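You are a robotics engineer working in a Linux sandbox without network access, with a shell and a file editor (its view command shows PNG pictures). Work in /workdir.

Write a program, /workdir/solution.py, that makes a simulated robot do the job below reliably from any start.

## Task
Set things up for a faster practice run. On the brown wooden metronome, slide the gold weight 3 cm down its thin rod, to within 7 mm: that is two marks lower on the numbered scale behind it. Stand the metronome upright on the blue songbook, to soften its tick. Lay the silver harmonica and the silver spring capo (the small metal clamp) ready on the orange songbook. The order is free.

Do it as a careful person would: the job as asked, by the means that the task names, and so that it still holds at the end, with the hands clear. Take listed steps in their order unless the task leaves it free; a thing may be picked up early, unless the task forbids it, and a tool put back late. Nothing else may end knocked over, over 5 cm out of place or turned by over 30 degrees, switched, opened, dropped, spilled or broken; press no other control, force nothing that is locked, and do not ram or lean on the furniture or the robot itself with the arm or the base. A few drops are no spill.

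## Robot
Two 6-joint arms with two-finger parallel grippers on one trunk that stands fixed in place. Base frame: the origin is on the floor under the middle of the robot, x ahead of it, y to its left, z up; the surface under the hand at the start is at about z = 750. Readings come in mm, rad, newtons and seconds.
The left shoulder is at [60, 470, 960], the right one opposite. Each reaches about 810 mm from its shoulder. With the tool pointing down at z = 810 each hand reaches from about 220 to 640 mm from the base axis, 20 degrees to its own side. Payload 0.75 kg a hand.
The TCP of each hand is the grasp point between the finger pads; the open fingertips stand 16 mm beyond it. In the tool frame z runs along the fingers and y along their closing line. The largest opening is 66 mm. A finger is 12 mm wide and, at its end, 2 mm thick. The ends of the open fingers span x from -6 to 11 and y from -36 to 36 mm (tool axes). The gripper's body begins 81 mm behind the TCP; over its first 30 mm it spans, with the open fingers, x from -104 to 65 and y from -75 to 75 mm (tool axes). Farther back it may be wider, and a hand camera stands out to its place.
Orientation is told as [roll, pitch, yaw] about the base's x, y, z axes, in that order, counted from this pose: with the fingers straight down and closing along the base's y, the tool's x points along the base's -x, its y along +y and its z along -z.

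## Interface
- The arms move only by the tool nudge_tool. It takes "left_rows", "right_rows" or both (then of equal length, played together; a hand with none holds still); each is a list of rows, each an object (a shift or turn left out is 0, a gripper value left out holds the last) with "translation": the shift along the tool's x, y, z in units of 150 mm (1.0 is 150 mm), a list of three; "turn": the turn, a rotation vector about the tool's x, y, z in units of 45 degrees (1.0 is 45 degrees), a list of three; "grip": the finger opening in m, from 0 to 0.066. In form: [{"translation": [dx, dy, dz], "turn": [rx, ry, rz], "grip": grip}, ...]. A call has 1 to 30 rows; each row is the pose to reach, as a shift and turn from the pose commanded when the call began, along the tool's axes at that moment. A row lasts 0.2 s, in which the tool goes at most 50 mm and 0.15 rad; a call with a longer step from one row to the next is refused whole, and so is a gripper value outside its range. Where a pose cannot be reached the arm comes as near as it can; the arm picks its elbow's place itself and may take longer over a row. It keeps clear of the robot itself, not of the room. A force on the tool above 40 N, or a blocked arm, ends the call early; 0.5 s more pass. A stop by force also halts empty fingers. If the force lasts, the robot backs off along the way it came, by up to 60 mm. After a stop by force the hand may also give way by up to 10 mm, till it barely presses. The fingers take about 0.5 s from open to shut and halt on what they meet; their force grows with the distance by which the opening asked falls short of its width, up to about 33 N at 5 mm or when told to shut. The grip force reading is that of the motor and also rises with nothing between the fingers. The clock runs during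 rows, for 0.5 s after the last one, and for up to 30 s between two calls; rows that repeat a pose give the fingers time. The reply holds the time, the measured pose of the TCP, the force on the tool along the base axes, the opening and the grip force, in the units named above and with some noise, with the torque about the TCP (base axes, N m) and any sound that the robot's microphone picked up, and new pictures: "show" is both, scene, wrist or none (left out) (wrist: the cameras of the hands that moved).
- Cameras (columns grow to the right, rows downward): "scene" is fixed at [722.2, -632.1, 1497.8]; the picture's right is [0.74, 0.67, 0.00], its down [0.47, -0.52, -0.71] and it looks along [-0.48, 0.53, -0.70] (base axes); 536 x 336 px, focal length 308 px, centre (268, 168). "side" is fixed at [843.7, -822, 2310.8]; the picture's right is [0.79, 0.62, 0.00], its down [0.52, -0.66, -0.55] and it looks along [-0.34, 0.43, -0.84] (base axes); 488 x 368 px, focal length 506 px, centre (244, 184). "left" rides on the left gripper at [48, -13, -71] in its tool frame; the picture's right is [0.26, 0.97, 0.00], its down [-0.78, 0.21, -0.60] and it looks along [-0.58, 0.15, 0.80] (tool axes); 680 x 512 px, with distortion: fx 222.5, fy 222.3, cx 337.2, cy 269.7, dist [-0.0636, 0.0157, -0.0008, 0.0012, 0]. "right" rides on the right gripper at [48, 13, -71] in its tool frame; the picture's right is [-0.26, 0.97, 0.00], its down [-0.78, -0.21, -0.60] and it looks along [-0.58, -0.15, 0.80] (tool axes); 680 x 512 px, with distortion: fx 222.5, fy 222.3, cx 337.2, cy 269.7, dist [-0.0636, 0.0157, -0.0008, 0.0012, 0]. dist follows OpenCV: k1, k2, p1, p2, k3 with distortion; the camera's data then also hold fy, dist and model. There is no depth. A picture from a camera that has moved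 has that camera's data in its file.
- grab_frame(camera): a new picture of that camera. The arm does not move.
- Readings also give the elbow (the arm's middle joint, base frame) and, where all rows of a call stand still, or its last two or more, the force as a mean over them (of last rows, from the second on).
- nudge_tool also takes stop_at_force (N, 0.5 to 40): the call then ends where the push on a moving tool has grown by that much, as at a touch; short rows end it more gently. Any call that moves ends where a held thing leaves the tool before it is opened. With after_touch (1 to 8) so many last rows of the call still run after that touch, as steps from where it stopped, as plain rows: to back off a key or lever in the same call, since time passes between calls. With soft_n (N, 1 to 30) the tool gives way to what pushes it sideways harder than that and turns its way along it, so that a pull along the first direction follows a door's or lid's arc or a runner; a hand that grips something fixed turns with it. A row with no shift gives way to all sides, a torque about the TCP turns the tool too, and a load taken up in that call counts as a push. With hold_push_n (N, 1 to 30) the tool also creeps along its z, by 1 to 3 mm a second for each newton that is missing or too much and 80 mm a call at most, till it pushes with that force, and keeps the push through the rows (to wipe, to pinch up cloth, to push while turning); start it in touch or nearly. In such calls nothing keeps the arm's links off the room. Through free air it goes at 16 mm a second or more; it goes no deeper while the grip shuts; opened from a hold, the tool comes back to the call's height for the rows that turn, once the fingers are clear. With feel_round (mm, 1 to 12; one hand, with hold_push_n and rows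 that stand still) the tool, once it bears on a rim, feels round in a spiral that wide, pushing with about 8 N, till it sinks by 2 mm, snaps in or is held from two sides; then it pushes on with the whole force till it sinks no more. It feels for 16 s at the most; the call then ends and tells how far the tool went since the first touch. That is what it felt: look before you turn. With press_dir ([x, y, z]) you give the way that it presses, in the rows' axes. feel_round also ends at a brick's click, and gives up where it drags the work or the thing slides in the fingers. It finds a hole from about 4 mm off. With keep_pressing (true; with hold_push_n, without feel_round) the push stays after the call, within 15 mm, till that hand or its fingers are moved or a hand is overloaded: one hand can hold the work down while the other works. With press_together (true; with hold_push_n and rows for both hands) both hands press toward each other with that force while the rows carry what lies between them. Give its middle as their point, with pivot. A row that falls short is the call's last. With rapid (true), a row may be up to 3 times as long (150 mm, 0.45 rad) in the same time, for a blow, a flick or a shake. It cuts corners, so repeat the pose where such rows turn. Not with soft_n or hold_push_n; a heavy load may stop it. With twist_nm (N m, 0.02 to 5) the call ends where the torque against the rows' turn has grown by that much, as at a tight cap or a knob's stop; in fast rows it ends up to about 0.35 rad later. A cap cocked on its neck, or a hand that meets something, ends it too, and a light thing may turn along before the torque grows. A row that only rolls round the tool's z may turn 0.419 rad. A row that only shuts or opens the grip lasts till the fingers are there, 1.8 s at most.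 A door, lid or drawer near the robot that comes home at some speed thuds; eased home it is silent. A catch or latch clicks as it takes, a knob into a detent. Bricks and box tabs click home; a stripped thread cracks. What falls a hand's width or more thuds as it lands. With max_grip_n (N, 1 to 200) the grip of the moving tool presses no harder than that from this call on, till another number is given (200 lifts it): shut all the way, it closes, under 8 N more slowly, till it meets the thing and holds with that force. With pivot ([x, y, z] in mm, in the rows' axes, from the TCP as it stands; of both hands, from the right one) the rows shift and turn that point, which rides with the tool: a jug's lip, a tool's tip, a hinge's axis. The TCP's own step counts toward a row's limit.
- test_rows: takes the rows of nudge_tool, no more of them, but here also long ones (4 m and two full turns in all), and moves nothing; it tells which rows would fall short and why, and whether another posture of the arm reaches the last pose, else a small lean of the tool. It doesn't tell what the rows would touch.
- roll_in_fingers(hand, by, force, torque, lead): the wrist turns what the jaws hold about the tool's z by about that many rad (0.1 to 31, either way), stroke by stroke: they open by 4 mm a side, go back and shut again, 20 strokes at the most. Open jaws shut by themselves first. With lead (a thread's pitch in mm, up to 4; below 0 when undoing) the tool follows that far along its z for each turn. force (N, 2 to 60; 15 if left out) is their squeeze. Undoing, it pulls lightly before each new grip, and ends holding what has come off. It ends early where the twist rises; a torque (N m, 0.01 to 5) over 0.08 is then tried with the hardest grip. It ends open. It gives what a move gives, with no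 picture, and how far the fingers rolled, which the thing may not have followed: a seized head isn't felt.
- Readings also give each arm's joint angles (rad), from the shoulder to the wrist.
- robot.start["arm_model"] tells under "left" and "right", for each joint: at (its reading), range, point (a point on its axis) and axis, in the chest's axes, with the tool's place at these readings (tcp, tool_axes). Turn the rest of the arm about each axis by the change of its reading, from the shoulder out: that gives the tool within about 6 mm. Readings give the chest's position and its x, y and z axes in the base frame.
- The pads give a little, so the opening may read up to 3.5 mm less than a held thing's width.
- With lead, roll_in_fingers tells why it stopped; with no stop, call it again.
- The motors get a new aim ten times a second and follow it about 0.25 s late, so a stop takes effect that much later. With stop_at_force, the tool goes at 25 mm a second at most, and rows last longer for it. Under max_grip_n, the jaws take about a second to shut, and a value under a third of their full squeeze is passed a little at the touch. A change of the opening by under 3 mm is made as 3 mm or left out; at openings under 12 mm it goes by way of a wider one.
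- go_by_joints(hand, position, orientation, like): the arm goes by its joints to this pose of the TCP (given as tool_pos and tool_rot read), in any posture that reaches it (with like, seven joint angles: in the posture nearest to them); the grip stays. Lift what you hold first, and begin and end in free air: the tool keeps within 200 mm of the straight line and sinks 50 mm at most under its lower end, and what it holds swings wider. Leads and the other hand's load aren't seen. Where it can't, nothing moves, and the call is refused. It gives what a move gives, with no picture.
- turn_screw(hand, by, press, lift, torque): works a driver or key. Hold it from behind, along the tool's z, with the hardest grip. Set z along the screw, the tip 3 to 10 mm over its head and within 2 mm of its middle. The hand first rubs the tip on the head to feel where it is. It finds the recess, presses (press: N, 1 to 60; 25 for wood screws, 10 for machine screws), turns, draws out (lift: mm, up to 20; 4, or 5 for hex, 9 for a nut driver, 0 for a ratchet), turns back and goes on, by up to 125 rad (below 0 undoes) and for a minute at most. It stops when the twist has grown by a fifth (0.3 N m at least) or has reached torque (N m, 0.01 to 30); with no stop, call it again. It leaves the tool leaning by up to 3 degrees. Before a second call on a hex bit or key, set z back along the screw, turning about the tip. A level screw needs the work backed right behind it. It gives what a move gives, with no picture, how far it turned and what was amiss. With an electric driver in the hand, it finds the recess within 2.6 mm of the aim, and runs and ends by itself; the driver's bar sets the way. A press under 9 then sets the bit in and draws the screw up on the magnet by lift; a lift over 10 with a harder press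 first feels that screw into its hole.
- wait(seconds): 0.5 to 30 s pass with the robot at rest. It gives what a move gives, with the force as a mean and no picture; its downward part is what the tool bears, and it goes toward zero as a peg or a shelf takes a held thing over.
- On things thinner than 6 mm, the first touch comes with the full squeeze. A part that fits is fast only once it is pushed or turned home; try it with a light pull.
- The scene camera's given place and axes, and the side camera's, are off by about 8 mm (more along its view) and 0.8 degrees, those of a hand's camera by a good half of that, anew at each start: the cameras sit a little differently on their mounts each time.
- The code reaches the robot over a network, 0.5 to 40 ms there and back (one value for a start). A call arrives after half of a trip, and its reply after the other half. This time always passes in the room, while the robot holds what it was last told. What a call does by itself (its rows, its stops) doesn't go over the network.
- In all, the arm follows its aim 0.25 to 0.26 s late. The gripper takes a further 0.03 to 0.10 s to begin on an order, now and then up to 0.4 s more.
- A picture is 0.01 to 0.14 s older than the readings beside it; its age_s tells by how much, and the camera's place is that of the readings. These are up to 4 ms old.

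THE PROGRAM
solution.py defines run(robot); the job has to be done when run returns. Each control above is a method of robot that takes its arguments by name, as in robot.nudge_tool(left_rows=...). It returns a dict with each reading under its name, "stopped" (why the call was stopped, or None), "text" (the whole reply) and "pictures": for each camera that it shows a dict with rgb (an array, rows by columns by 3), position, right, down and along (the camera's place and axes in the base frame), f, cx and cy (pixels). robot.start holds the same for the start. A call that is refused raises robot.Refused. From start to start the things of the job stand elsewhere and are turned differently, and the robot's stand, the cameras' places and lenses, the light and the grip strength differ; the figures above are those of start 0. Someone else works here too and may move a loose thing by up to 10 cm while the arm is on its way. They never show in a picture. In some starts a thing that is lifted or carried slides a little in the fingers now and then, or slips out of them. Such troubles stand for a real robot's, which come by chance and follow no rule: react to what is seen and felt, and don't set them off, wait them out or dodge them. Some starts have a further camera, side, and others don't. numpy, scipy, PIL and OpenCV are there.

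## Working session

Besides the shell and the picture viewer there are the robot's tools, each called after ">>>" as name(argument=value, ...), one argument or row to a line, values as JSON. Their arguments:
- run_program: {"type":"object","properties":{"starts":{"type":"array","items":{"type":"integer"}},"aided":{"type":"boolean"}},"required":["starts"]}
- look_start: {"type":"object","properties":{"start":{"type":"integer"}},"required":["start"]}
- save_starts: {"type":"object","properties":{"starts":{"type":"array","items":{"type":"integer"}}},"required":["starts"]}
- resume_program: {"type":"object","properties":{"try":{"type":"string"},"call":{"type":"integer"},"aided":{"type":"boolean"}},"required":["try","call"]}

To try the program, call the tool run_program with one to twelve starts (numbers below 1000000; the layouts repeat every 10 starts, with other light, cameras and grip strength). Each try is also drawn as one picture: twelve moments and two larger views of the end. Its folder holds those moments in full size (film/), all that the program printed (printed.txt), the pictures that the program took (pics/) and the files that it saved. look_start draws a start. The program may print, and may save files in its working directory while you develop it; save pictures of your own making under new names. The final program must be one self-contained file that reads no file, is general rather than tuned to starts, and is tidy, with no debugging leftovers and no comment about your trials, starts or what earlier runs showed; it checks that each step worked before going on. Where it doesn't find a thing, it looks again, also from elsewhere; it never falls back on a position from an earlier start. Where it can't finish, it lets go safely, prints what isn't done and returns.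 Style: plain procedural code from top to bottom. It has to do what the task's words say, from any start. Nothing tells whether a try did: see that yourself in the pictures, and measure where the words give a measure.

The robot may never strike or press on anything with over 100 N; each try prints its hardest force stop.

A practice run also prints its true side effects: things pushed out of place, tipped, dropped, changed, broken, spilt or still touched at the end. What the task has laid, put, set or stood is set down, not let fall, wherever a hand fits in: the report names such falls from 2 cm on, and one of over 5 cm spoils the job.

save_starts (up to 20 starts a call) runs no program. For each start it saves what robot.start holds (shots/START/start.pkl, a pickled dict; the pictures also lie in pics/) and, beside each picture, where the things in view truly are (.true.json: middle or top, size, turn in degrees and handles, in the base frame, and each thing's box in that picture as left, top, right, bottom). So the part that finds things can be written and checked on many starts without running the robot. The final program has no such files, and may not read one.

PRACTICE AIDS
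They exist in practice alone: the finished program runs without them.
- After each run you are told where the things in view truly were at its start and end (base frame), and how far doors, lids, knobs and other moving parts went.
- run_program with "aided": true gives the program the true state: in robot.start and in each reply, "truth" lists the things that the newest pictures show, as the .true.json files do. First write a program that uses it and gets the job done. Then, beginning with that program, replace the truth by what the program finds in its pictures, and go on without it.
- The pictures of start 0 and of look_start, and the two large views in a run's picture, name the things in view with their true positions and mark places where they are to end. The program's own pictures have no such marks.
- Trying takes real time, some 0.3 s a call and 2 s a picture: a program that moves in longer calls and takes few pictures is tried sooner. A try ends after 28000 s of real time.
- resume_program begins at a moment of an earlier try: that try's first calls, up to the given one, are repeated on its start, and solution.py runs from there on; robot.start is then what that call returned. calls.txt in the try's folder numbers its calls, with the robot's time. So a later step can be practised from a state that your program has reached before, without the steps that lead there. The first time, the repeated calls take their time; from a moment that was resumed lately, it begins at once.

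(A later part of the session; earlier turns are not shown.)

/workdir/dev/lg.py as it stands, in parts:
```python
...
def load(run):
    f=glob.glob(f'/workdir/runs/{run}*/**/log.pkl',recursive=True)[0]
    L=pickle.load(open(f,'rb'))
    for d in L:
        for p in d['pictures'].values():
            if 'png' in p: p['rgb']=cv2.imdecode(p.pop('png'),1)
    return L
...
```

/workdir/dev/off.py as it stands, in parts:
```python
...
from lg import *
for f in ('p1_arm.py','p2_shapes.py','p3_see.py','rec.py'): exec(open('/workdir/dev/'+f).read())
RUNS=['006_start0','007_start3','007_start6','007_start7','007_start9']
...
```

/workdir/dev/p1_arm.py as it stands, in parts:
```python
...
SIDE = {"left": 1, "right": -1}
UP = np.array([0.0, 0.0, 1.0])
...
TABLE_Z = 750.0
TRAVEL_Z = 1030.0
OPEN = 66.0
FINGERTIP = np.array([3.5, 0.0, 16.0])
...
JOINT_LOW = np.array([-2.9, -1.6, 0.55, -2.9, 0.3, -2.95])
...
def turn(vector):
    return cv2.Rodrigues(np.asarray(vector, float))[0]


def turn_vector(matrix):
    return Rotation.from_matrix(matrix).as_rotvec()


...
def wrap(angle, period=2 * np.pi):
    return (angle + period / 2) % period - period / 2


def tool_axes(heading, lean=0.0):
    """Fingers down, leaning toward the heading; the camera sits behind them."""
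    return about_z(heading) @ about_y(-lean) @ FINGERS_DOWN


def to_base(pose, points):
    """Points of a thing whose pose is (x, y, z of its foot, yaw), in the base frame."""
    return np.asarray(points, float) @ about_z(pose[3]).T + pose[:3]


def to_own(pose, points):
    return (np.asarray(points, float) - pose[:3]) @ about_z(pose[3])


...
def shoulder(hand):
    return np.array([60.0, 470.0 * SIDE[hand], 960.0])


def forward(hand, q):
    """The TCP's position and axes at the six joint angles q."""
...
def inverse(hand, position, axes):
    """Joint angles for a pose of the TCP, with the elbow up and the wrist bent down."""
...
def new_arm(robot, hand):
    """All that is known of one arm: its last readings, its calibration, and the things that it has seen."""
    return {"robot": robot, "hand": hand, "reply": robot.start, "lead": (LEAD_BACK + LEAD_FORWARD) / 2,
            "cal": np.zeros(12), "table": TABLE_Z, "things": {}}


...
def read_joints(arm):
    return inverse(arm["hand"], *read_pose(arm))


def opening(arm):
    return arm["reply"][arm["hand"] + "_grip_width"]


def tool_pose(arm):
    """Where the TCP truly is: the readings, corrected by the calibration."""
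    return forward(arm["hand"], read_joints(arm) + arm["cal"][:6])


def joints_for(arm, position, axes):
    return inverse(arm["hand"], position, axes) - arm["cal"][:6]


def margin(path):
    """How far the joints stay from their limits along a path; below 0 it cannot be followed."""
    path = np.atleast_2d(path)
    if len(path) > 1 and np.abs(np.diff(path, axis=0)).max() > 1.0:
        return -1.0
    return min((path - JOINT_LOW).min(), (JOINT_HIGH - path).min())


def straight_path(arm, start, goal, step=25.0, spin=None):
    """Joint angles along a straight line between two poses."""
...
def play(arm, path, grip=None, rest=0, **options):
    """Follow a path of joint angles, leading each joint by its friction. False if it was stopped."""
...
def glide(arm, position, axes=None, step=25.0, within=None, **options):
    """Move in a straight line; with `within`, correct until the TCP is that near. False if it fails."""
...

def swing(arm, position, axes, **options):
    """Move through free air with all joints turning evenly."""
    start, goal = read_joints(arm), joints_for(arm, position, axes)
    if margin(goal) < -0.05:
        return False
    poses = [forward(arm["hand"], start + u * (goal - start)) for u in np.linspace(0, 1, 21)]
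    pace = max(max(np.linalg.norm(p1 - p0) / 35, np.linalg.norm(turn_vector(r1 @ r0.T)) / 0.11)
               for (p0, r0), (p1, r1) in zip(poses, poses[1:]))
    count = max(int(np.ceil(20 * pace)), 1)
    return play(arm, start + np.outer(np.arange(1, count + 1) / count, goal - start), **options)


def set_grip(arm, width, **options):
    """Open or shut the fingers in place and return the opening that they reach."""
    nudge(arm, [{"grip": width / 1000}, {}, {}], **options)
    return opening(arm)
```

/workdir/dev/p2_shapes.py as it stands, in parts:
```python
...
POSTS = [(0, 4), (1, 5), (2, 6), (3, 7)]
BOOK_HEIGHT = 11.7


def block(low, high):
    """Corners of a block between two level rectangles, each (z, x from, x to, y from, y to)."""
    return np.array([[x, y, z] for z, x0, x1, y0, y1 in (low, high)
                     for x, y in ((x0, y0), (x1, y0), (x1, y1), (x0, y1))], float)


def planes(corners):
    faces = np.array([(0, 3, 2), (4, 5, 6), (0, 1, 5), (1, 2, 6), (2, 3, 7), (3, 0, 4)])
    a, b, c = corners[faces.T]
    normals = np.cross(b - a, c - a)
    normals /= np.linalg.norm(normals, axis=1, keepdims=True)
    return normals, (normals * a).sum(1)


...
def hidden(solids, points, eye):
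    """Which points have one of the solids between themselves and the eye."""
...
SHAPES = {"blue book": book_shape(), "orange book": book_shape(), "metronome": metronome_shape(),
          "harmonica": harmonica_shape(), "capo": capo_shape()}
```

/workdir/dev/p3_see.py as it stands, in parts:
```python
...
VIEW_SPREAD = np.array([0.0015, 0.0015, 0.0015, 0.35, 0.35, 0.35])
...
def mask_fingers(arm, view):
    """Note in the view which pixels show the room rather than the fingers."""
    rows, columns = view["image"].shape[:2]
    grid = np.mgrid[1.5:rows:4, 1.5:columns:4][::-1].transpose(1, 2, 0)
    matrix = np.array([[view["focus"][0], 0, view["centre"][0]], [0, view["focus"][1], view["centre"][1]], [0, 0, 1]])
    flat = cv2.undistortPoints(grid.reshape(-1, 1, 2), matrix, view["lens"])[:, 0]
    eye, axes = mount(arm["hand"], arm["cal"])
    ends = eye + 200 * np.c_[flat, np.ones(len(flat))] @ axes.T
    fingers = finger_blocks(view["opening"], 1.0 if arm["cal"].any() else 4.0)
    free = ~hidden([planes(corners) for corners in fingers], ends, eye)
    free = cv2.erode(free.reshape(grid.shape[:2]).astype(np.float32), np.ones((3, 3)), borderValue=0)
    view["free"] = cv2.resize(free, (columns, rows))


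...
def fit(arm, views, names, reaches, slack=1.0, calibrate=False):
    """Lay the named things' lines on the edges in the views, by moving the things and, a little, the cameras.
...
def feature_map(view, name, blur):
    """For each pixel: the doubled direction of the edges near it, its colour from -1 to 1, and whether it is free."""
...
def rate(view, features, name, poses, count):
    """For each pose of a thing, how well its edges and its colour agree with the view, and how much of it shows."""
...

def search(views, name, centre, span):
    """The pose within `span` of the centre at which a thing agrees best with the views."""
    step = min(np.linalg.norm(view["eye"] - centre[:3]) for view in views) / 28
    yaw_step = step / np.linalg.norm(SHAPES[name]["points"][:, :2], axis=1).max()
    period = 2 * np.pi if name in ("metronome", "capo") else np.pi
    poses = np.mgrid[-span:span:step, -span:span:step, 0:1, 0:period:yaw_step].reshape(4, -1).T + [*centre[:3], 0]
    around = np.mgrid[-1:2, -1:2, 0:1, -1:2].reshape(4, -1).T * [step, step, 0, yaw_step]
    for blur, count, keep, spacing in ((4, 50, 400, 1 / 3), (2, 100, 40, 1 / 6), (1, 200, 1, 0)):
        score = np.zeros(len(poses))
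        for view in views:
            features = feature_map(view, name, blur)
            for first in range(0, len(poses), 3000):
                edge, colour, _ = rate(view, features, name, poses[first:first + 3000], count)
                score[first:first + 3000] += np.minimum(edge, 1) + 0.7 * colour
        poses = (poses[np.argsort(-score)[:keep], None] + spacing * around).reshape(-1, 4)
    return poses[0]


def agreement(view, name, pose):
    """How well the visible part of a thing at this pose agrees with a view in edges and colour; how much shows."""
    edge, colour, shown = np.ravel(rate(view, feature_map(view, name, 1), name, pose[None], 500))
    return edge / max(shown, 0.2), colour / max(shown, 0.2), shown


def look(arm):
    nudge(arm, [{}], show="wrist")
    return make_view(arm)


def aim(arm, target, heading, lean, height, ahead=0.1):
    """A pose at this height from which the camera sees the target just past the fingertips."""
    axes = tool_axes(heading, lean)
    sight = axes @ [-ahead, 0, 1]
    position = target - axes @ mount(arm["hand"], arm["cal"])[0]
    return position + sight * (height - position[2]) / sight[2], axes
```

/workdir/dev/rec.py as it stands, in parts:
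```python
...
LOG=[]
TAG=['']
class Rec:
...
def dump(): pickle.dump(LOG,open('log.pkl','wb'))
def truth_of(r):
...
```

```bash
cd /workdir/dev; python3 - <<'E'
s=open('p1_arm.py').read()
a=s.index('def swing');b=s.index('def set_grip')
s=s[:a]+'''def swing(arm, position, axes, **options):
    """Move through free air with the joints turning evenly and the TCP not dipping on its way."""
    hand, start, goal = arm["hand"], read_joints(arm), joints_for(arm, position, axes)
    if margin(goal) < -0.05:
        return False
    poses = [forward(hand, q) for q in np.linspace(start, goal, 21)]
    pace = max(max(np.linalg.norm(p1 - p0) / 35, np.linalg.norm(turn_vector(r1 @ r0.T)) / 0.11)
               for (p0, r0), (p1, r1) in zip(poses, poses[1:]))
    poses = [forward(hand, q) for q in np.linspace(start, goal, int(20 * pace) + 2)]
    lowest = min(poses[0][0][2], poses[-1][0][2])
    return play(arm, [inverse(hand, np.r_[p[:2], max(p[2], lowest)], r) for p, r in poses[1:]], **options)


'''+s[b:]
s=s.replace('"cal": np.zeros(12), "table": TABLE_Z, "things": {}}','"cal": np.zeros(12), "table": TABLE_Z, "things": {}, "held": []}')
open('p1_arm.py','w').write(s)

s=open('p3_see.py').read()
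s=s.replace('''    free = ~hidden([planes(corners) for corners in fingers], ends, eye)''','''    free = ~hidden([planes(corners) for corners in fingers + arm["held"]], ends, eye)''')
s=s.replace('ends = eye + 200 *','ends = eye + 500 *').replace("rather than the fingers.","rather than the fingers or what they hold.")
a=s.index('def search(');b=s.index('def agreement')
s=s[:a]+'''def settle(arm, name, poses):
    """Put a thing's poses at the height of what lies under them: a book or the table."""
    poses[:, 2] = arm["table"]
    for book in BOOKS:
        if book in arm["things"] and name not in BOOKS:
            on_book = (abs(to_own(arm["things"][book], poses[:, :3])[:, :2]) < BOOK_HALF).all(1)
            poses[on_book, 2] = arm["table"] + BOOK_HEIGHT
    return poses


def search(arm, view, name, centre, span):
    """The pose within `span` of the centre at which a thing agrees best with the view."""
    step = np.linalg.norm(view["eye"] - centre[:3]) / 28
    yaw_step = step / np.linalg.norm(SHAPES[name]["points"][:, :2], axis=1).max()
    period = 2 * np.pi if name in ("metronome", "capo") else np.pi
    poses = np.mgrid[-span:span:step, -span:span:step, 0:1, 0:period:yaw_step].reshape(4, -1).T + [*centre[:3], 0]
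    around = np.mgrid[-1:2, -1:2, 0:1, -1:2].reshape(4, -1).T * [step, step, 0, yaw_step]
    for blur, count, keep, spacing in ((4, 50, 400, 1 / 3), (2, 100, 40, 1 / 6), (1, 200, 1, 0)):
        features, score = feature_map(view, name, blur), []
        for part in np.array_split(settle(arm, name, poses), len(poses) // 3000 + 1):
            edge, colour, _ = rate(view, features, name, part, count)
            score.append(np.minimum(edge, 1) + 0.7 * colour)
        poses = (poses[np.argsort(-np.concatenate(score))[:keep], None] + spacing * around).reshape(-1, 4)
    return poses[0]


'''+s[b:]
open('p3_see.py','w').write(s)
s=open('p2_shapes.py').read()
s=s.replace('BOOK_HEIGHT = 11.7\n','BOOKS = ("blue book", "orange book")\nBOOK_HALF, BOOK_HEIGHT = np.array([75.2, 105.2]), 11.7\n')
open('p2_shapes.py','w').write(s)
E
cat > p4_job.py <<'E'


# The least sum of edge and colour agreement at which a thing counts as found.
CONVINCING = {"blue book": 1.35, "orange book": 1.35, "metronome": 1.2, "harmonica": 1.45, "capo": 1.35}
# Places to look from: the shift of the point looked at, outward and to the arm's side, and the hand's heading.
LOOKOUTS = ((0, 0, 0.0), (100, 0, -0.6), (-70, 0, 0.5), (0, 120, -1.4), (0, -120, 1.2))
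# Headings and leans from which an arm looks at a book to calibrate itself.
CAL_LOOKS = np.radians([(-20, 10), (-45, 30), (-80, 15), (-100, 35), (-50, 42), (0, 30), (40, 5), (90, -10), (-140, -5)])


def rise(arm, height=TRAVEL_Z):
    """Go straight up to this height, drawing in toward the shoulder as far as the reach asks for it."""
    position, axes = tool_pose(arm)
    if position[2] < height - 10:
        glide(arm, within_reach(arm, np.r_[position[:2], height], axes), axes, step=30)


def within_reach(arm, position, axes):
    """The position, moved level toward the shoulder until the arm no longer has to overstretch."""
    inward = (shoulder(arm["hand"]) - position) * [1, 1, 0]
    for _ in range(30):
        if joints_for(arm, position, axes)[2] > JOINT_LOW[2]:
            break
        position = position + 10 * inward / np.linalg.norm(inward)
    return position


def park(arm):
    rise(arm)
    swing(arm, np.array([300.0, 450.0 * SIDE[arm["hand"]], TRAVEL_Z + 30]), tool_axes(0))


def look_at(arm, target, heading, lean, height=TRAVEL_Z, ahead=0.1):
    """A view of the target from above, or None if the arm cannot get there."""
    position, axes = aim(arm, target[:3], heading, lean, height, ahead)
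    rise(arm, height)
    return look(arm) if swing(arm, within_reach(arm, position, axes), axes, grip=30, rest=1) else None


def find(arm, name):
    """Look for a thing: where it was last seen, then over this arm's part of the table, from several places."""
    side = SIDE[arm["hand"]]
    region = np.array([420.0, side * (100 if name in BOOKS else 330), arm["table"]])
    last = arm["things"].pop(name, None)
    tries = [(region, 230, lookout) for lookout in LOOKOUTS]
    if last is not None:
        tries = [(last[:3], 140, lookout) for lookout in LOOKOUTS[:3]] + tries
    for centre, span, (outward, sideways, heading) in tries:
        target = centre + [outward, side * sideways, 90 * (name == "metronome")]
        view = look_at(arm, target, side * heading, 0.1, TRAVEL_Z + 30 * (name == "metronome"))
        if view is None:
            continue
        pose = search(arm, view, name, centre, span)
        edge, colour, shown = agreement(view, name, pose)
        if edge + colour > CONVINCING[name] and shown > 0.6:
            arm["things"][name] = pose
            fit(arm, [view], [name], (3, 2))
            return True
    return False


def track(arm, name):
    """Look at a thing from where the hand is and refine its pose. False if it is not where it was."""
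    view, before = look(arm), arm["things"][name]
    fit(arm, [view], [name], (9, 6, 4, 3, 2))
    edge, _, shown = agreement(view, name, arm["things"][name])
    if edge > 0.45 and np.linalg.norm(arm["things"][name][:2] - before[:2]) < 12:
        return True
    arm["things"][name] = before
    return False


def calibrate(arm, book):
    """Learn the arm's joint offsets and its camera's mount from views of a book and of the fingers."""
    side = SIDE[arm["hand"]]
    for _ in range(3):
        arm.update(cal=np.zeros(12), table=TABLE_Z, things={})
        if not find(arm, book):
            return False
        pose, views = arm["things"][book], []
        for heading, lean in CAL_LOOKS:
            view = look_at(arm, pose, side * heading, lean, TRAVEL_Z)
            if view is not None:
                seen = search(arm, view, book, pose, 75)
                seen[3] = pose[3] + wrap(seen[3] - pose[3], np.pi)
                shift = to_base(pose, to_own(seen, view["eye"])) - view["eye"]
                view["slack"] = np.r_[0, 0, pose[3] - seen[3], shift]
                if agreement(view, book, seen)[0] > 0.4 and abs(view["slack"][2]) < 0.25:
                    views.append(view)
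        for reaches in ((8, 8, 6, 6), (6, 4, 4, 3, 2), (3, 2, 2)):
            if len(views) < 7:
                break
            fit(arm, views, [book], reaches, calibrate=True)
            strain = [abs(view["slack"] / VIEW_SPREAD).max() for view in views]
            if max(strain) > 5:
                views.pop(np.argmax(strain))
            for view in views:
                view["slack"] = np.zeros(6)
                mask_fingers(arm, view)
        else:
            if max(strain) <= 5 and np.median([agreement(view, book, arm["things"][book])[0] for view in views]) > 0.8:
                return True
    return False


# ---------------------------------------------------------------- carrying

# Where the fingertips take a thing in its own frame, the hand's heading there, and the thing's width there.
GRIPS = {"harmonica": (np.array([0, 0, 4.0]), 0, 28), "capo": (np.array([-22, 2.5, 1.2]), 0, 26),
         "metronome": (np.array([0, -1, 165.0]), np.pi / 2, 48)}
CARRY_HEIGHT = 32.0


def grip_pose(name, pose, grip):
    """The pose of the TCP for a grip, which is a heading in the thing's frame and a lean."""
    axes = tool_axes(pose[3] + grip[0], grip[1])
    return to_base(pose, GRIPS[name][0] + 5 * abs(np.sin(grip[1])) * UP) - axes @ FINGERTIP, axes


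def places(arm, name, book):
    """Poses at which a thing lies wholly on the book, each with how little it is liked."""
    things, options = arm["things"], []
    if name == "metronome":
        for yaw in np.radians([0, 90, 180, 270]):
            for skew in (0, -0.2, 0.2):
                pose = np.r_[to_base(things[book], [0, 0, BOOK_HEIGHT]), things[book][3] + yaw + skew]
                ease = max(margin(pinch_path(arm, pose, lean)) for lean in PINCH_LEANS)
                if ease > 0:
                    options.append((pose, abs(skew) + 4 * max(0.3 - ease, 0)))
        return options
    points = SHAPES[name]["points"]
    middle = (points.min(0) + points.max(0)) / 2 * [1, 1, 0]
    others = [to_base(things[other], SHAPES[other]["points"])[::4] for other in GRIPS if other in things and other != name]
    for y in (-50, 50):
        for yaw in np.radians([0, 180]):
            pose = np.r_[to_base(things[book], [0, y, BOOK_HEIGHT]), things[book][3] + yaw]
            pose[:3] = to_base(pose, -middle)
            gap = min([np.linalg.norm(to_base(pose, points[::4])[:, None] - other, axis=2).min() for other in others] + [99])
            options.append((pose, max(35 - gap, 0) / 5))
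    return options


def carry_path(arm, start, goal, step):
    """Joint angles for carrying from one pose to another, turning the way that the wrist can, or None."""
    (p0, r0), (p1, r1) = start, goal
    spin = turn_vector(r1 @ r0.T)
    bend = (p0 + p1) / 2 - [abs(p1[0] - p0[0]) / 4, 0, 0]
    for spin in (spin, spin * (1 - 2 * np.pi / (np.linalg.norm(spin) + 1e-9))):
        midway = bend, turn(spin / 2) @ r0
        path = np.r_[straight_path(arm, start, midway, step, spin / 2), straight_path(arm, midway, goal, step, spin / 2)]
        if margin(np.r_[[joints_for(arm, *start)], path]) > -0.02:
            return path
    return None


def plan_carry(arm, name, book, grips):
    """Of these grips and the free places on the book, the pair that suits the arm best, or None."""
    plans, pose = [], arm["things"][name]
    for goal, cost in places(arm, name, book):
        for grip in grips:
            ends = [grip_pose(name, p, grip) for p in (pose, goal)]
            ease = min(margin(joints_for(arm, position + height * UP, axes))
                       for position, axes in ends for height in (0, 70))
            path = carry_path(arm, *[(p + CARRY_HEIGHT * UP, r) for p, r in ends], 50) if ease > 0 else None
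            if path is not None:
                plans.append((cost + 2 * abs(grip[1]) + 4 * max(0.2 - ease, 0) + 0.02 * len(path), grip, goal))
    return min(plans, key=lambda plan: plan[0])[1:] if plans else None


def holding(arm, name):
    return GRIPS[name][2] - 18 < opening(arm) < GRIPS[name][2] + 6


def let_go(arm, name):
    """Open the fingers and take them up and clear of the thing."""
    arm["held"] = []
    set_grip(arm, min(GRIPS[name][2] + 18, OPEN))
    position, axes = tool_pose(arm)
    glide(arm, position + 70 * UP, axes, step=15)


def take(arm, name, grip):
    """Come down on a thing, looking at it all the way, and shut the fingers on it."""
    position, axes = grip_pose(name, arm["things"][name], grip)
    if not swing(arm, position + 80 * UP, axes, grip=min(GRIPS[name][2] + 22, OPEN), rest=1):
        return False
    for height in (58, 0) if name == "metronome" else (28, 0):
        if not track(arm, name):
            return False
        position, axes = grip_pose(name, arm["things"][name], grip)
        if not glide(arm, position + height * UP, axes, step=8, within=1.5 if height == 0 else 2.5, rest=1):
            return False
    if not track(arm, name):
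        return False
    offset = (grip_pose(name, arm["things"][name], grip)[0] - tool_pose(arm)[0]) @ axes
    if abs(offset[1]) > 5 or abs(offset[0]) > 7:
        return False
    set_grip(arm, 0, max_grip_n=200)
    return holding(arm, name)


def carry(arm, name, book):
    """Pick a thing up, carry it low and set it down on the book. False if there is no way to do so."""
    things = arm["things"]
    grips = [(GRIPS[name][1] + flip, lean) for flip in (0, np.pi) for lean in np.radians([0, 12, -12, 24, -24, 34, -34])]
    plan = plan_carry(arm, name, book, grips)
    if plan is None:
        return False
    grip, goal = plan
    if take(arm, name, grip):
        position, axes = tool_pose(arm)
        body = SHAPES[name]["blocks"] or [block((0, -64, 47, -52, 17), (12, -64, 47, -52, 17))]
        arm["held"] = [(to_base(things[name], corners) - position) @ axes for corners in body]
        level = arm["table"] + CARRY_HEIGHT + position[2] - things[name][2]
        glide(arm, np.r_[position[:2], level], axes, step=6, within=3)
        position, axes = grip_pose(name, goal, grip)
        path = carry_path(arm, tool_pose(arm), (np.r_[position[:2], level], axes), 12)
        if holding(arm, name) and path is not None and play(arm, path, rest=1):
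            track(arm, book)
            glide(arm, np.r_[position[:2], level - 8], axes, step=6, within=3)
            glide(arm, position - UP, axes, step=3, rest=2)
            things[name] = goal
        else:
            things[name][:2] = tool_pose(arm)[0][:2]
    let_go(arm, name)
    return True


def lies_on(arm, name, book):
    """Whether all of a thing's foot lies on the book."""
    pose = arm["things"][name]
    foot = to_own(arm["things"][book], to_base(pose, SHAPES[name]["points"]))
    return (abs(foot[:, :2]) < BOOK_HALF + 1).all()


def bring(arm, name, book):
    """Get a thing onto a book, trying again until it is seen to be there."""
    for _ in range(6):
        if not (find(arm, book) and find(arm, name)):
            return False
        if lies_on(arm, name, book):
            return True
        if not carry(arm, name, book):
            return False
    return False


# ---------------------------------------------------------------- the weight

PINCH_LEANS = np.radians([55, 45, 65])
ROD_Y, PINCH_Y = -29.0, -27.5


def pinch_pose(pose, lean, height, back=0.0):
    """The pose of the TCP with the fingertips beside the metronome's rod at this height, or `back` from there."""
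    axes = tool_axes(pose[3] + np.pi / 2, lean)
    return to_base(pose, [0, PINCH_Y - back, height]) - axes @ FINGERTIP, axes


def pinch_path(arm, pose, lean):
    return [joints_for(arm, *pinch_pose(pose, lean, height, back))
            for height, back in ((260, 60), (180, 40), (145, 0), (105, 0))]


def slide_weight(arm):
    things = arm["things"]
    lean = max(PINCH_LEANS, key=lambda lean: min(margin(pinch_path(arm, things["metronome"], lean)), 0.2))
    rise(arm)
    swing(arm, *pinch_pose(things["metronome"], lean, 270, 60), grip=34)
    for height, back in ((185, 40), (170, 12), (160, 0), (142, 0)):
        glide(arm, *pinch_pose(things["metronome"], lean, height, back), step=8, within=1.2, rest=1)
        track(arm, "metronome")
    set_grip(arm, 0, max_grip_n=12)
    look(arm)
    glide(arm, tool_pose(arm)[0] - 30 * UP, step=3, within=2, rest=1)
    look(arm)
    set_grip(arm, 34)
    look(arm)
    glide(arm, *pinch_pose(things["metronome"], lean, 150, 25), step=8, rest=1)
    track(arm, "metronome")
    glide(arm, *pinch_pose(things["metronome"], lean, 185, 40), step=8, rest=1)
    track(arm, "metronome")
    glide(arm, *pinch_pose(things["metronome"], lean, 270, 60))
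    return True


def run(robot):
    left, right = new_arm(robot, "left"), new_arm(robot, "right")
    undone = []
    park(left)
    ready = calibrate(right, "orange book") and all([find(right, "capo") | find(right, "harmonica")])
    for name in ("capo", "harmonica"):
        if not (ready and bring(right, name, "orange book")):
            undone.append(f"the {name} is not on the orange songbook")
    park(right)
    ready = calibrate(left, "blue book")
    if not (ready and bring(left, "metronome", "blue book")):
        undone.append("the metronome is not on the blue songbook")
    if not ("metronome" in left["things"] and slide_weight(left)):
        undone.append("the weight is not two marks lower")
    park(left)
    print("Not done: " + "; ".join(undone) if undone else "Done.")
E
cat > hooks.py <<'E'

# ---------------------------------------------------------------- dev hooks
import time as _t, traceback as _tb
np.set_printoptions(precision=2,suppress=True,linewidth=200)
DEV=[];DEPTH=[0];STATE=[]
def _fmt(x):
    if isinstance(x,dict): return ''
    if isinstance(x,np.ndarray): return str(x.round(2)) if x.size<7 else ''
    if isinstance(x,(tuple,list)): return '('+','.join(_fmt(y) for y in x[:6])+')'
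    if isinstance(x,float): return '%.2f'%x
    return str(x)
def _hook(n,extra=None):
    f=globals().get(n)
    if f is None: return
    def g(*a,**k):
        i=len(DEV);DEV.append('');DEPTH[0]+=1;c=len(LOG)-1;old=TAG[0];r='EXC'
        if n not in('look','glide','swing','look_at','set_grip'): TAG[0]=n+' '+' '.join(x for x in a if isinstance(x,str))
        try:
            r=f(*a,**k);return r
        finally:
            DEPTH[0]-=1;TAG[0]=old
            try: e=extra(a,k,r) if extra else ''
            except Exception as ex: e=repr(ex)
            DEV[i]='%s[%d] %s %s -> %s %s'%(' '*DEPTH[0],c,n,' '.join(_fmt(x) for x in a if isinstance(x,(str,float,int))),_fmt(r),e)
    globals()[n]=g
def _st(a): return (a[0]['reply']['stopped'] or '')
def _mv(a,k,r): return 'to %s err %s F %s %s'%(a[1].round(),(tool_pose(a[0])[0]-a[1]).round(1),a[0]['reply'][a[0]['hand']+'_wrist_force'],_st(a))
def _th(a,k,r):
    p=a[0]['things'].get(a[1]);STATE.append((len(LOG)-1,a[0]['hand'],a[0]['cal'].copy(),a[0]['table'],{n:q.copy() for n,q in a[0]['things'].items()},list(a[0]['held'])))
    return '' if p is None else '%s %s'%(p[:3].round(1),round(np.degrees(wrap(p[3])),1))+(' tilt %s'%np.degrees(p[4:]).round(1) if len(p)>4 else '')
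for n in ('carry','take','bring','let_go','slide_weight','plan_carry','agreement','weight_height','set_down','pinch','lies_on'): _hook(n)
for n in ('find','track'): _hook(n,_th)
_hook('glide',_mv)
_hook('swing',lambda a,k,r:'' if r else _mv(a,k,r))
_hook('set_grip',lambda a,k,r:str(a[0]['reply'][a[0]['hand']+'_gripper_force'])+_st(a))
_hook('calibrate',lambda a,k,r:'%s %s %.1f '%(np.degrees(a[0]['cal'][:9]),a[0]['cal'][9:],a[0]['table'])+_th(a,k,r))
_run=run
def run(robot):
    try: _run(Rec(robot))
    finally:
        for i,d in enumerate(LOG):
            if d.get('stopped'): DEV.append('STOP %d %s %s: %s'%(i,d['tag'],d['stopped'],d['text'][:200].replace('\n',' ')))
        dump();open('dev.txt','w').write('\n'.join(DEV)+'\n');pickle.dump(STATE,open('state.pkl','wb'))
E
cat > mk.sh <<'E'
cd /workdir/dev
cat p1_arm.py p2_shapes.py p3_see.py p4_job.py > final.py
if [ "$1" = final ]; then cp final.py ../solution.py; else cat final.py rec.py hooks.py > ../solution.py; fi
python3 -m pyflakes final.py 2>/dev/null; python3 -c "import ast;ast.parse(open('/workdir/solution.py').read())"
E
sed -i "s/('p1_arm.py','p2_shapes.py','p3_see.py','rec.py')/('p1_arm.py','p2_shapes.py','p3_see.py','p4_job.py','rec.py')/" off.py
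cat > t13.py <<'E'
from off import *
import glob,json
for k in range(10):
    T={}
    for f in glob.glob(f'/workdir/shots/{k}/pics/*.true.json')+glob.glob(f'/workdir/shots/{k+10}/pics/*.true.json'):
        j=json.load(open(f));T.update(truth_of({'truth':j if isinstance(j,list) else j.get('things',j.get('truth'))}))
    out=[]
    for hand,name,book in (('right','capo','orange book'),('right','harmonica','orange book'),('left','metronome','blue book')):
        arm=new_arm(types.SimpleNamespace(start=None),hand);arm['things']=T
        if name not in T: out.append('?');continue
        t0=time.time()
        grips=[(GRIPS[name][1]+flip,lean) for flip in (0,np.pi) for lean in np.radians([0,12,-12,24,-24,34,-34])]
        p=plan_carry(arm,name,book,grips)
        out.append('%s %s->%s grip %s %.1fs'%(name[:4],np.r_[T[name][:2],np.degrees(T[name][3])].round(),np.r_[p[1][:2],np.degrees(wrap(p[1][3]))].round(),np.degrees(p[0]),time.time()-t0) if p else 'NONE')
        if p: T[name]=p[1]
    print(k,' | '.join(out),[round(margin(pinch_path(arm,T['metronome'],l)),2) for l in PINCH_LEANS])
E
python3 t13.py; sh mk.sh
```

```text
0 capo [ 326. -376. -165.]->[ 407. -128.  -90.] grip [180.   0.] 0.1s | harm [ 469. -384.   39.]->[ 490. -120.   90.] grip [0. 0.] 0.2s | metr [356. 350. -69.]->[453.  66. -94.] grip [270. -12.] 0.2s [np.float64(0.51), np.float64(0.46), np.float64(0.57)]
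1 capo [ 377. -390.  -65.]->[ 471. -159.  -86.] grip [0. 0.] 0.2s | harm [ 471. -329.   64.]->[ 353. -158.   94.] grip [0. 0.] 0.2s | metr [386. 251. -81.]->[450.  80. -90.] grip [90. 12.] 0.2s [np.float64(0.57), np.float64(0.52), np.float64(0.56)]
2 capo [ 365. -260.  101.]->[ 388. -108.   87.] grip [0. 0.] 0.2s | harm [ 543. -265. -127.]->[ 505. -123.  -93.] grip [0. 0.] 0.1s | metr [457. 391.  99.]->[ 502.  129. -169.] grip [270. -12.] 0.2s [np.float64(0.51), np.float64(0.46), np.float64(0.58)]
3 capo [ 305. -397.   54.]->[ 291. -123.   81.] grip [0. 0.] 0.2s | harm [ 395. -390.   94.]->[ 405. -150.   81.] grip [0. 0.] 0.2s | metr [330. 299. 106.]->[384.  42. 179.] grip [270.   0.] 0.2s [np.float64(0.46), np.float64(0.39), np.float64(0.57)]
4 capo [ 295. -362. -150.]->[ 371. -148.  -89.] grip [180.   0.] 0.0s | harm [ 450. -316.   41.]->[ 454. -138.   91.] grip [0. 0.] 0.1s | metr [363. 262. -85.]->[331.  77. -93.] grip [90.  0.] 0.2s [np.float64(0.7), np.float64(0.61), np.float64(0.56)]
5 capo [ 426. -223.   37.]->[424. -77.  75.] grip [0. 0.] 0.0s | harm [ 448. -348. -160.]->[ 342.  -63. -105.] grip [180.   0.] 0.0s | metr [506. 409. -88.]->[406. 114. -90.] grip [90.  0.] 0.1s [np.float64(0.59), np.float64(0.51), np.float64(0.55)]
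6 capo [ 344. -394.   39.]->[ 289. -142.   85.] grip [0. 0.] 0.1s | harm [ 474. -321.  -60.]->[ 405. -160.  -95.] grip [0. 0.] 0.1s | metr [475. 277. -90.]->[411.  63. -82.] grip [90. 12.] 0.1s [np.float64(0.55), np.float64(0.58), np.float64(0.49)]
7 capo [ 365. -290.  -80.]->[ 407. -128.  -90.] grip [0. 0.] 0.1s | harm [ 364. -372.   38.]->[ 490. -120.   90.] grip [0. 0.] 0.1s | metr [ 451.  299. -121.]->[397.  87. -65.] grip [90.  0.] 0.1s [np.float64(0.43), np.float64(0.45), np.float64(0.38)]
8 capo [ 341. -300.  -78.]->[ 318. -107.  -92.] grip [0. 0.] 0.1s | harm [ 445. -248.  112.]->[ 401. -102.   88.] grip [0. 0.] 0.1s | metr [355. 366. -91.]->[352. 108. -80.] grip [90.  0.] 0.2s [np.float64(0.65), np.float64(0.68), np.float64(0.59)]
9 capo [ 351. -375.  -77.]->[ 476. -174.    4.] grip [0. 0.] 0.1s | harm [ 401. -328.   89.]->[463. -92.   4.] grip [0. 0.] 0.1s | metr [ 397.  328. -106.]->[464.  69. -83.] grip [90. 24.] 0.1s [np.float64(0.52), np.float64(0.54), np.float64(0.46)]
```

>>> run_program(
  starts=[0],
  aided=true,
)

```text
start 0: the program ran to its end; ended at 309 s after 155 calls; force stops 0; side effects: none; picture: runs/008_start0/film.png
truly, at the start (base frame, mm): harmonica middle [469.0, -384.0, 760.0], turned 39.0 degrees; songbook middle [440.0, -120.0, 756.0], turned -90.0 degrees; metronome weight middle [329.0, 340.0, 893.0], slid to -0.0 (shut -45.0, open 15.0); metronome middle [356.0, 350.0, 861.0], turned -69.0 degrees; songbook middle [453.0, 66.0, 756.0], turned -83.0 degrees; ukulele capo middle [344.0, -355.0, 755.0], turned -165.0 degrees; metronome winding key middle [388.0, 287.0, 800.0], turned to 0.0 degrees (shut 0.0, open 2880.0); metronome pendulum middle [329.0, 340.0, 779.0], turned to 0.0 degrees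 (shut -32.0, open 32.0); spruce ukulele a string middle [673.0, -97.0, 816.0], slid to 0.0 (shut 0.0, open 3.0); capo lever middle [320.0, -368.0, 755.0], turned to 0.0 degrees (shut 0.0, open -24.0); spruce ukulele e string middle [684.0, -97.0, 816.0], slid to 0.0 (shut 0.0, open 3.0); spruce ukulele c string middle [695.0, -97.0, 816.0], slid to 0.0 (shut 0.0, open 3.0); spruce ukulele g string middle [706.0, -97.0, 816.0], slid to 0.0 (shut 0.0, open 3.0); spruce ukulele middle [690.0, -89.0, 787.0], turned 180.0 degrees
truly, at the end (base frame, mm): harmonica middle [490.0, -120.0, 772.0], turned 90.0 degrees; songbook middle [440.0, -120.0, 756.0], turned -90.0 degrees; metronome weight middle [442.0, 97.0, 875.0], slid to -30.0 (shut -45.0, open 15.0); metronome middle [451.0, 69.0, 873.0], turned -161.0 degrees; songbook middle [453.0, 66.0, 756.0], turned -83.0 degrees; ukulele capo middle [393.0, -102.0, 767.0], turned -97.0 degrees; capo lever middle [396.0, -130.0, 767.0], turned to 0.0 degrees (shut 0.0, open -24.0)
truly, parts that move: metronome weight slides from -45 (shut) to 15 (open) mm: -0 at the start, -30 to 0.2 on the way, -30 at the end; metronome winding key turns from 0 (shut) to 2880 (open) degrees: 0 at the start, 0 to 0 on the way, 0 at the end; metronome pendulum turns from -32 (shut) to 32 (open) degrees: 0 at the start, -0.5 to 0.1 on the way, -0 at the end; spruce ukulele a string slides from 0 (shut) to 3 (open) mm: 0 at the start, 0 to 0 on the way, 0 at the end; capo lever turns from 0 (shut) to -24 (open) degrees: 0 at the start, 0 to 0 on the way, 0 at the end; spruce ukulele e string slides from 0 (shut) to 3 (open) mm: 0 at the start, 0 to 0 on the way, 0 at the end; spruce ukulele c string slides from 0 (shut) to 3 (open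) mm: 0 at the start, 0 to 0 on the way, 0 at the end; spruce ukulele g string slides from 0 (shut) to 3 (open) mm: 0 at the start, 0 to 0 on the way, 0 at the end
Done.
```

```bash
cd /workdir/runs; cat 008_start0/dev.txt | cut -c1-210
```

```text
[0] swing  -> True 
[1] calibrate orange book -> True [ 0.    0.31 -0.33 -2.81 -0.54  0.29 -0.22 -0.37  0.06] [-1.4  -5.45  9.14] 750.6 [ 448.2 -128.   750.6] 89.1
 [1] find orange book -> True [ 421.8 -110.6  750. ] 89.6
  [1] glide  -> True to [ 344.  -82. 1030.] err [-0.3 -0.8 -1.2] F [-14.6, -18.6, -9.0] 
  [2] swing  -> True 
  [4] agreement orange book -> (1.03,1.00,0.91) 
 [4] swing  -> True 
 [6] agreement orange book -> (1.02,0.95,0.93) 
 [6] swing  -> True 
 [8] agreement orange book -> (1.02,0.68,1.00) 
 [8] swing  -> True 
 [10] agreement orange book -> (0.85,0.82,1.00) 
 [10] swing  -> True 
 [12] agreement orange book -> (0.61,0.42,1.00) 
 [12] swing  -> True 
 [14] agreement orange book -> (0.95,0.54,1.00) 
 [14] swing  -> True 
 [16] agreement orange book -> (0.85,0.95,1.00) 
 [16] swing  -> True 
 [18] agreement orange book -> (1.01,1.03,0.88) 
 [18] swing  -> True 
 [20] agreement orange book -> (0.78,0.98,1.00) 
 [20] swing  -> True 
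 [23] agreement orange book -> (1.02,1.01,0.90) 
 [23] agreement orange book -> (1.09,0.95,1.00) 
 [23] agreement orange book -> (1.07,0.67,1.00) 
 [23] agreement orange book -> (1.09,0.80,1.00) 
 [23] agreement orange book -> (1.05,0.47,1.00) 
 [23] agreement orange book -> (1.03,0.56,1.00) 
 [23] agreement orange book -> (1.07,0.98,1.00) 
 [23] agreement orange book -> (1.09,0.97,0.99) 
 [23] agreement orange book -> (1.10,1.00,1.00) 
 [23] agreement orange book -> (1.10,0.97,0.97) 
[23] find capo -> True [ 331.4 -381.8  750.6] -165.9
 [23] swing  -> True 
 [26] agreement capo -> (0.99,0.98,0.94) 
[26] find harmonica -> True [ 473.  -392.3  750.6] 38.9
 [26] swing  -> True 
 [28] agreement harmonica -> (0.70,0.98,1.00) 
[28] bring capo orange book -> True 
 [28] find orange book -> True [ 448.7 -128.3  750.6] 89.1
  [28] swing  -> True 
  [30] agreement orange book -> (1.03,0.94,1.00) 
 [30] find capo -> True [ 331.3 -381.7  750.6] -165.9
  [30] swing  -> True 
  [32] agreement capo -> (0.97,0.98,1.00) 
 [32] lies_on capo orange book -> False 
 [32] carry capo orange book -> True 
  [32] plan_carry capo orange book -> ((3.14,0.00),[ 415.81 -135.99  762.25    4.7 ]) 
  [32] take capo -> True 
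   [32] swing  -> True 
   [33] track capo -> True [ 330.8 -382.1  750.6] -166.0
    [34] agreement capo -> (0.94,0.97,1.00) 
   [34] glide  -> True to [ 356. -378.  796.] err [ 0.1  0.5 -0.8] F [4.4, 1.8, 6.8] 
   [35] track capo -> True [ 330.1 -381.9  750.6] -166.3
    [36] agreement capo -> (0.89,0.95,0.97) 
   [36] glide  -> True to [ 355. -378.  768.] err [0.4 0.1 0.3] F [4.3, 1.4, 6.4] 
   [37] track capo -> True [ 329.7 -381.9  750.6] -166.5
    [38] agreement capo -> (0.76,0.88,0.92) 
   [38] set_grip 0 -> 25.90 32.8
  [39] glide  -> True to [ 355. -378.  799.] err [-0.2 -0.6 -2.7] F [-3.6, 0.0, -11.4] 
  [42] track orange book -> True [ 446.8 -128.   750.6] 88.9
   [43] agreement orange book -> (0.52,1.41,0.14) 
  [43] glide  -> True to [ 419. -111.  791.] err [-0.   1.4 -1.3] F [3.1, 4.5, 5.9] 
  [44] glide  -> True to [ 419. -111.  778.] err [-0.1 -0.6  3.9] F [-0.4, 0.2, 11.7] 
  [45] let_go capo -> None 
   [45] set_grip 44 -> 44.00 0.1
   [46] glide  -> True to [ 419. -112.  847.] err [ -2.2  -2.5 -10.7] F [-3.1, -2.8, -9.1] 
 [47] find orange book -> True [ 448.4 -128.7  750.6] 89.1
  [47] glide  -> True to [ 417. -115. 1030.] err [-1.5 -1.8 10.1] F [-18.2, -17.1, -11.0] 
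  [48] swing  -> True 
  [50] agreement orange book -> (1.05,0.94,1.00) 
 [50] find capo -> True [ 414.  -134.8  762.3] -98.4
  [50] swing  -> True 
  [52] agreement capo -> (0.85,0.96,1.00) 
 [52] lies_on capo orange book -> True 
[52] bring harmonica orange book -> True 
 [52] find orange book -> True [ 448.2 -128.3  750.6] 89.1
  [52] swing  -> True 
  [54] agreement orange book -> (1.06,0.96,1.00) 
 [54] find harmonica -> True [ 472.7 -391.8  750.6] 38.6
  [54] swing  -> True 
  [56] agreement harmonica -> (0.94,0.94,1.00) 
 [56] lies_on harmonica orange book -> False 
 [56] carry harmonica orange book -> True 
  [56] plan_carry harmonica orange book -> ((0,0.00),[ 498.19 -129.08  762.25    1.55]) 
  [56] take harmonica -> True 
   [56] swing  -> True 
   [57] track harmonica -> True [ 473.1 -392.   750.6] 38.5
    [58] agreement harmonica -> (0.77,0.91,1.00) 
   [58] glide  -> True to [ 476. -390.  799.] err [1.5 0.5 0.8] F [5.2, 0.1, 6.6] 
   [59] track harmonica -> True [ 473.1 -392.1  750.6] 38.7
    [60] agreement harmonica -> (0.57,0.81,1.00) 
   [60] glide  -> True to [ 476. -390.  771.] err [0.6 0.  0.2] F [5.8, 0.6, 4.6] 
   [61] track harmonica -> True [ 472.9 -391.7  750.6] 38.7
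    [62] agreement harmonica -> (0.53,0.59,1.00) 
   [62] set_grip 0 -> 27.00 33.2
  [63] glide  -> True to [ 476. -390.  802.] err [1.9 0.4 1.5] F [17.3, 3.0, -6.0] 
  [67] track orange book -> True [ 447.4 -128.1  750.6] 89.0
   [68] agreement orange book -> (0.58,0.53,0.28) 
  [68] glide  -> True to [ 498. -126.  794.] err [ 0.5  0.8 -1.5] F [5.7, 4.9, 4.8] 
  [69] glide  -> True to [ 498. -126.  781.] err [-0.5  0.1  0.8] F [1.1, -0.2, 9.0] 
  [70] let_go harmonica -> None 
   [70] set_grip 46 -> 45.90 0.0
   [71] glide  -> True to [ 497. -126.  848.] err [ -1.8  -0.  -10.6] F [-4.1, -2.3, -8.6] 
 [72] find orange book -> True [ 448.1 -128.3  750.6] 89.1
  [72] glide  -> True to [ 472. -144. 1030.] err [ 0.2 -2.2 -3.4] F [-3.5, -2.8, -10.3] 
  [73] swing  -> True 
  [75] agreement orange book -> (1.06,0.93,1.00) 
 [75] find harmonica -> True [ 494.5 -129.   762.3] 89.3
  [75] swing  -> True 
  [77] agreement harmonica -> (0.82,0.97,1.00) 
 [77] lies_on harmonica orange book -> True 
[77] swing  -> True 
[78] calibrate blue book -> True [ 0.   -0.18  0.53  4.47 -0.4  -0.99  0.16 -0.13 -0.01] [ 3.82 -0.26 -2.35] 749.3 [441.2  53.3 749.3] 95.8
 [78] find blue book -> True [471.9  79.3 750. ] 97.1
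  [78] swing  -> True 
  [80] agreement blue book -> (1.04,0.95,0.82) 
 [80] swing  -> True 
 [82] agreement blue book -> (1.01,0.99,0.94) 
 [82] swing  -> True 
 [84] agreement blue book -> (0.98,1.00,1.00) 
 [84] swing  -> True 
 [86] agreement blue book -> (0.82,1.00,1.00) 
 [86] swing  -> True 
 [88] agreement blue book -> (0.77,0.52,1.00) 
 [88] swing  -> True 
 [90] agreement blue book -> (0.91,0.91,1.00) 
 [90] swing  -> True 
 [92] agreement blue book -> (0.72,0.76,1.00) 
 [92] swing  -> True 
 [94] agreement blue book -> (1.06,0.85,0.90) 
 [94] swing  -> True 
 [96] agreement blue book -> (0.78,0.93,1.00) 
 [96] swing  -> True 
 [99] agreement blue book -> (1.06,0.98,0.93) 
 [99] agreement blue book -> (1.06,0.95,1.00) 
 [99] agreement blue book -> (1.06,1.00,1.00) 
 [99] agreement blue book -> (1.06,1.00,1.00) 
 [99] agreement blue book -> (1.05,1.00,1.00) 
 [99] agreement blue book -> (1.05,1.00,1.00) 
 [99] agreement blue book -> (1.07,0.98,1.00) 
 [99] agreement blue book -> (1.08,0.88,0.96) 
 [99] agreement blue book -> (1.08,1.00,1.00) 
 [99] agreement blue book -> (1.08,0.98,1.00) 
[99] bring metronome blue book -> True 
 [99] find blue book -> True [441.1  52.9 749.3] 95.7
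  [99] swing  -> True 
  [102] agreement blue book -> (1.02,0.95,1.00) 
 [102] find metronome -> True [351.2 339.5 749.3] -71.4
  [102] glide  -> True to [ 416.   81. 1060.] err [0.7 1.  2.6] F [-0.5, 1.8, -8.6] 
  [103] swing  -> True 
  [105] agreement metronome -> (0.56,0.97,0.84) 
 [105] lies_on metronome blue book -> False 
 [105] carry metronome blue book -> True 
  [105] plan_carry metronome blue book -> ((1.57,0.21),[441.11  52.94 761.01   3.44]) 
  [105] take metronome -> True 
   [105] swing  -> True 
   [106] track metronome -> True [352.4 339.2 749.3] -71.3
    [107] agreement metronome -> (0.65,0.69,1.00) 
   [107] glide  -> True to [352. 339. 990.] err [-0.7  0.2 -1.9] F [-6.2, 2.4, -1.4] 
   [109] track metronome -> True [352.3 339.2 749.3] -71.4
    [110] agreement metronome -> (0.58,0.74,1.00) 
   [110] glide  -> True to [351. 339. 932.] err [ 0.2 -0.6  1.9] F [10.6, -7.6, -0.2] 
   [114] track metronome -> True [352.5 339.1 749.3] -71.5
    [115] agreement metronome -> (0.54,0.55,0.98) 
   [115] set_grip 0 -> 47.80 33.1
  [116] glide  -> True to [352. 339. 966.] err [-1.4  0.3 -2.4] F [1.0, -1.0, -15.7] 
  [119] track blue book -> True [441.2  52.9 749.3] 95.8
   [120] agreement blue book -> (1.07,0.90,0.61) 
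  [120] glide  -> True to [441.  54. 958.] err [ 0.7 -1.8 -1.9] F [12.6, -14.1, 0.6] 
  [121] glide  -> True to [441.  54. 942.] err [ 0.5  0.1 11. ] F [15.1, -13.6, 9.7] 
  [122] let_go metronome -> None 
   [122] set_grip 66 -> 65.90 0.0
   [123] glide  -> True to [ 443.   55. 1020.] err [ 0.3 -0.5  7.8] F [-19.0, 19.9, -9.8] 
 [124] find blue book -> True [441.1  53.1 749.3] 95.8
  [124] swing  -> True 
  [126] agreement blue book -> (0.90,0.53,1.00) 
 [126] find metronome -> True [440.5  56.  761. ] -162.7
  [126] glide  -> True to [ 416.   80. 1060.] err [ 1.6 -2.4 -4.4] F [-5.2, 7.2, -10.2] 
  [127] swing  -> True 
  [129] agreement metronome -> (0.63,0.55,1.00) 
  [129] swing  -> True 
  [131] agreement metronome -> (0.80,0.53,1.00) 
 [131] lies_on metronome blue book -> True 
[131] slide_weight  -> True 
 [131] swing  -> True 
 [132] glide  -> True to [417. 131. 958.] err [-0.5  0.6 -0.6] F [-8.2, 4.9, 1.2] 
 [134] track metronome -> True [440.9  53.6 761. ] -162.7
  [135] agreement metronome -> (0.76,0.91,0.71) 
 [135] glide  -> True to [426. 102. 943.] err [-0.7 -0.4 -0.3] F [-9.7, 9.4, 2.5] 
 [136] track metronome -> True [441.6  53.5 761. ] -162.4
  [137] agreement metronome -> (0.69,0.78,0.63) 
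 [137] glide  -> True to [430.  90. 933.] err [ 0.3 -0.9 -0.3] F [-10.0, 9.6, 2.6] 
 [138] track metronome -> True [441.3  53.6 761. ] -162.6
  [139] agreement metronome -> (0.65,0.73,0.58) 
 [139] glide  -> True to [430.  90. 915.] err [-0.   0.6 -0.6] F [-1.4, -1.3, 3.2] 
 [141] track metronome -> True [441.5  53.7 761. ] -162.5
  [142] agreement metronome -> (0.65,0.73,0.65) 
 [142] set_grip 0 -> 17.80 9.8
 [144] glide  -> True to [431.  91. 884.] err [-1.3  0.7  0.4] F [1.4, -2.1, 6.5] 
 [146] set_grip 34 -> 34.00 0.0
 [148] glide  -> True to [422. 114. 923.] err [-1.1  1.3 -3.6] F [11.1, -10.0, -6.9] 
 [149] track metronome -> True [441.2  54.4 761. ] -162.6
  [150] agreement metronome -> (0.79,0.66,0.69) 
 [150] glide  -> True to [418. 129. 958.] err [ 0.   1.3 -1.2] F [11.2, -8.4, -5.3] 
 [151] track metronome -> True [441.2  54.3 761. ] -162.8
  [152] agreement metronome -> (0.76,0.91,0.71) 
 [152] glide  -> True to [ 412.  149. 1043.] err [1.4 0.2 0.6] F [-0.9, -1.1, -7.5] 
[153] swing  -> True 
```

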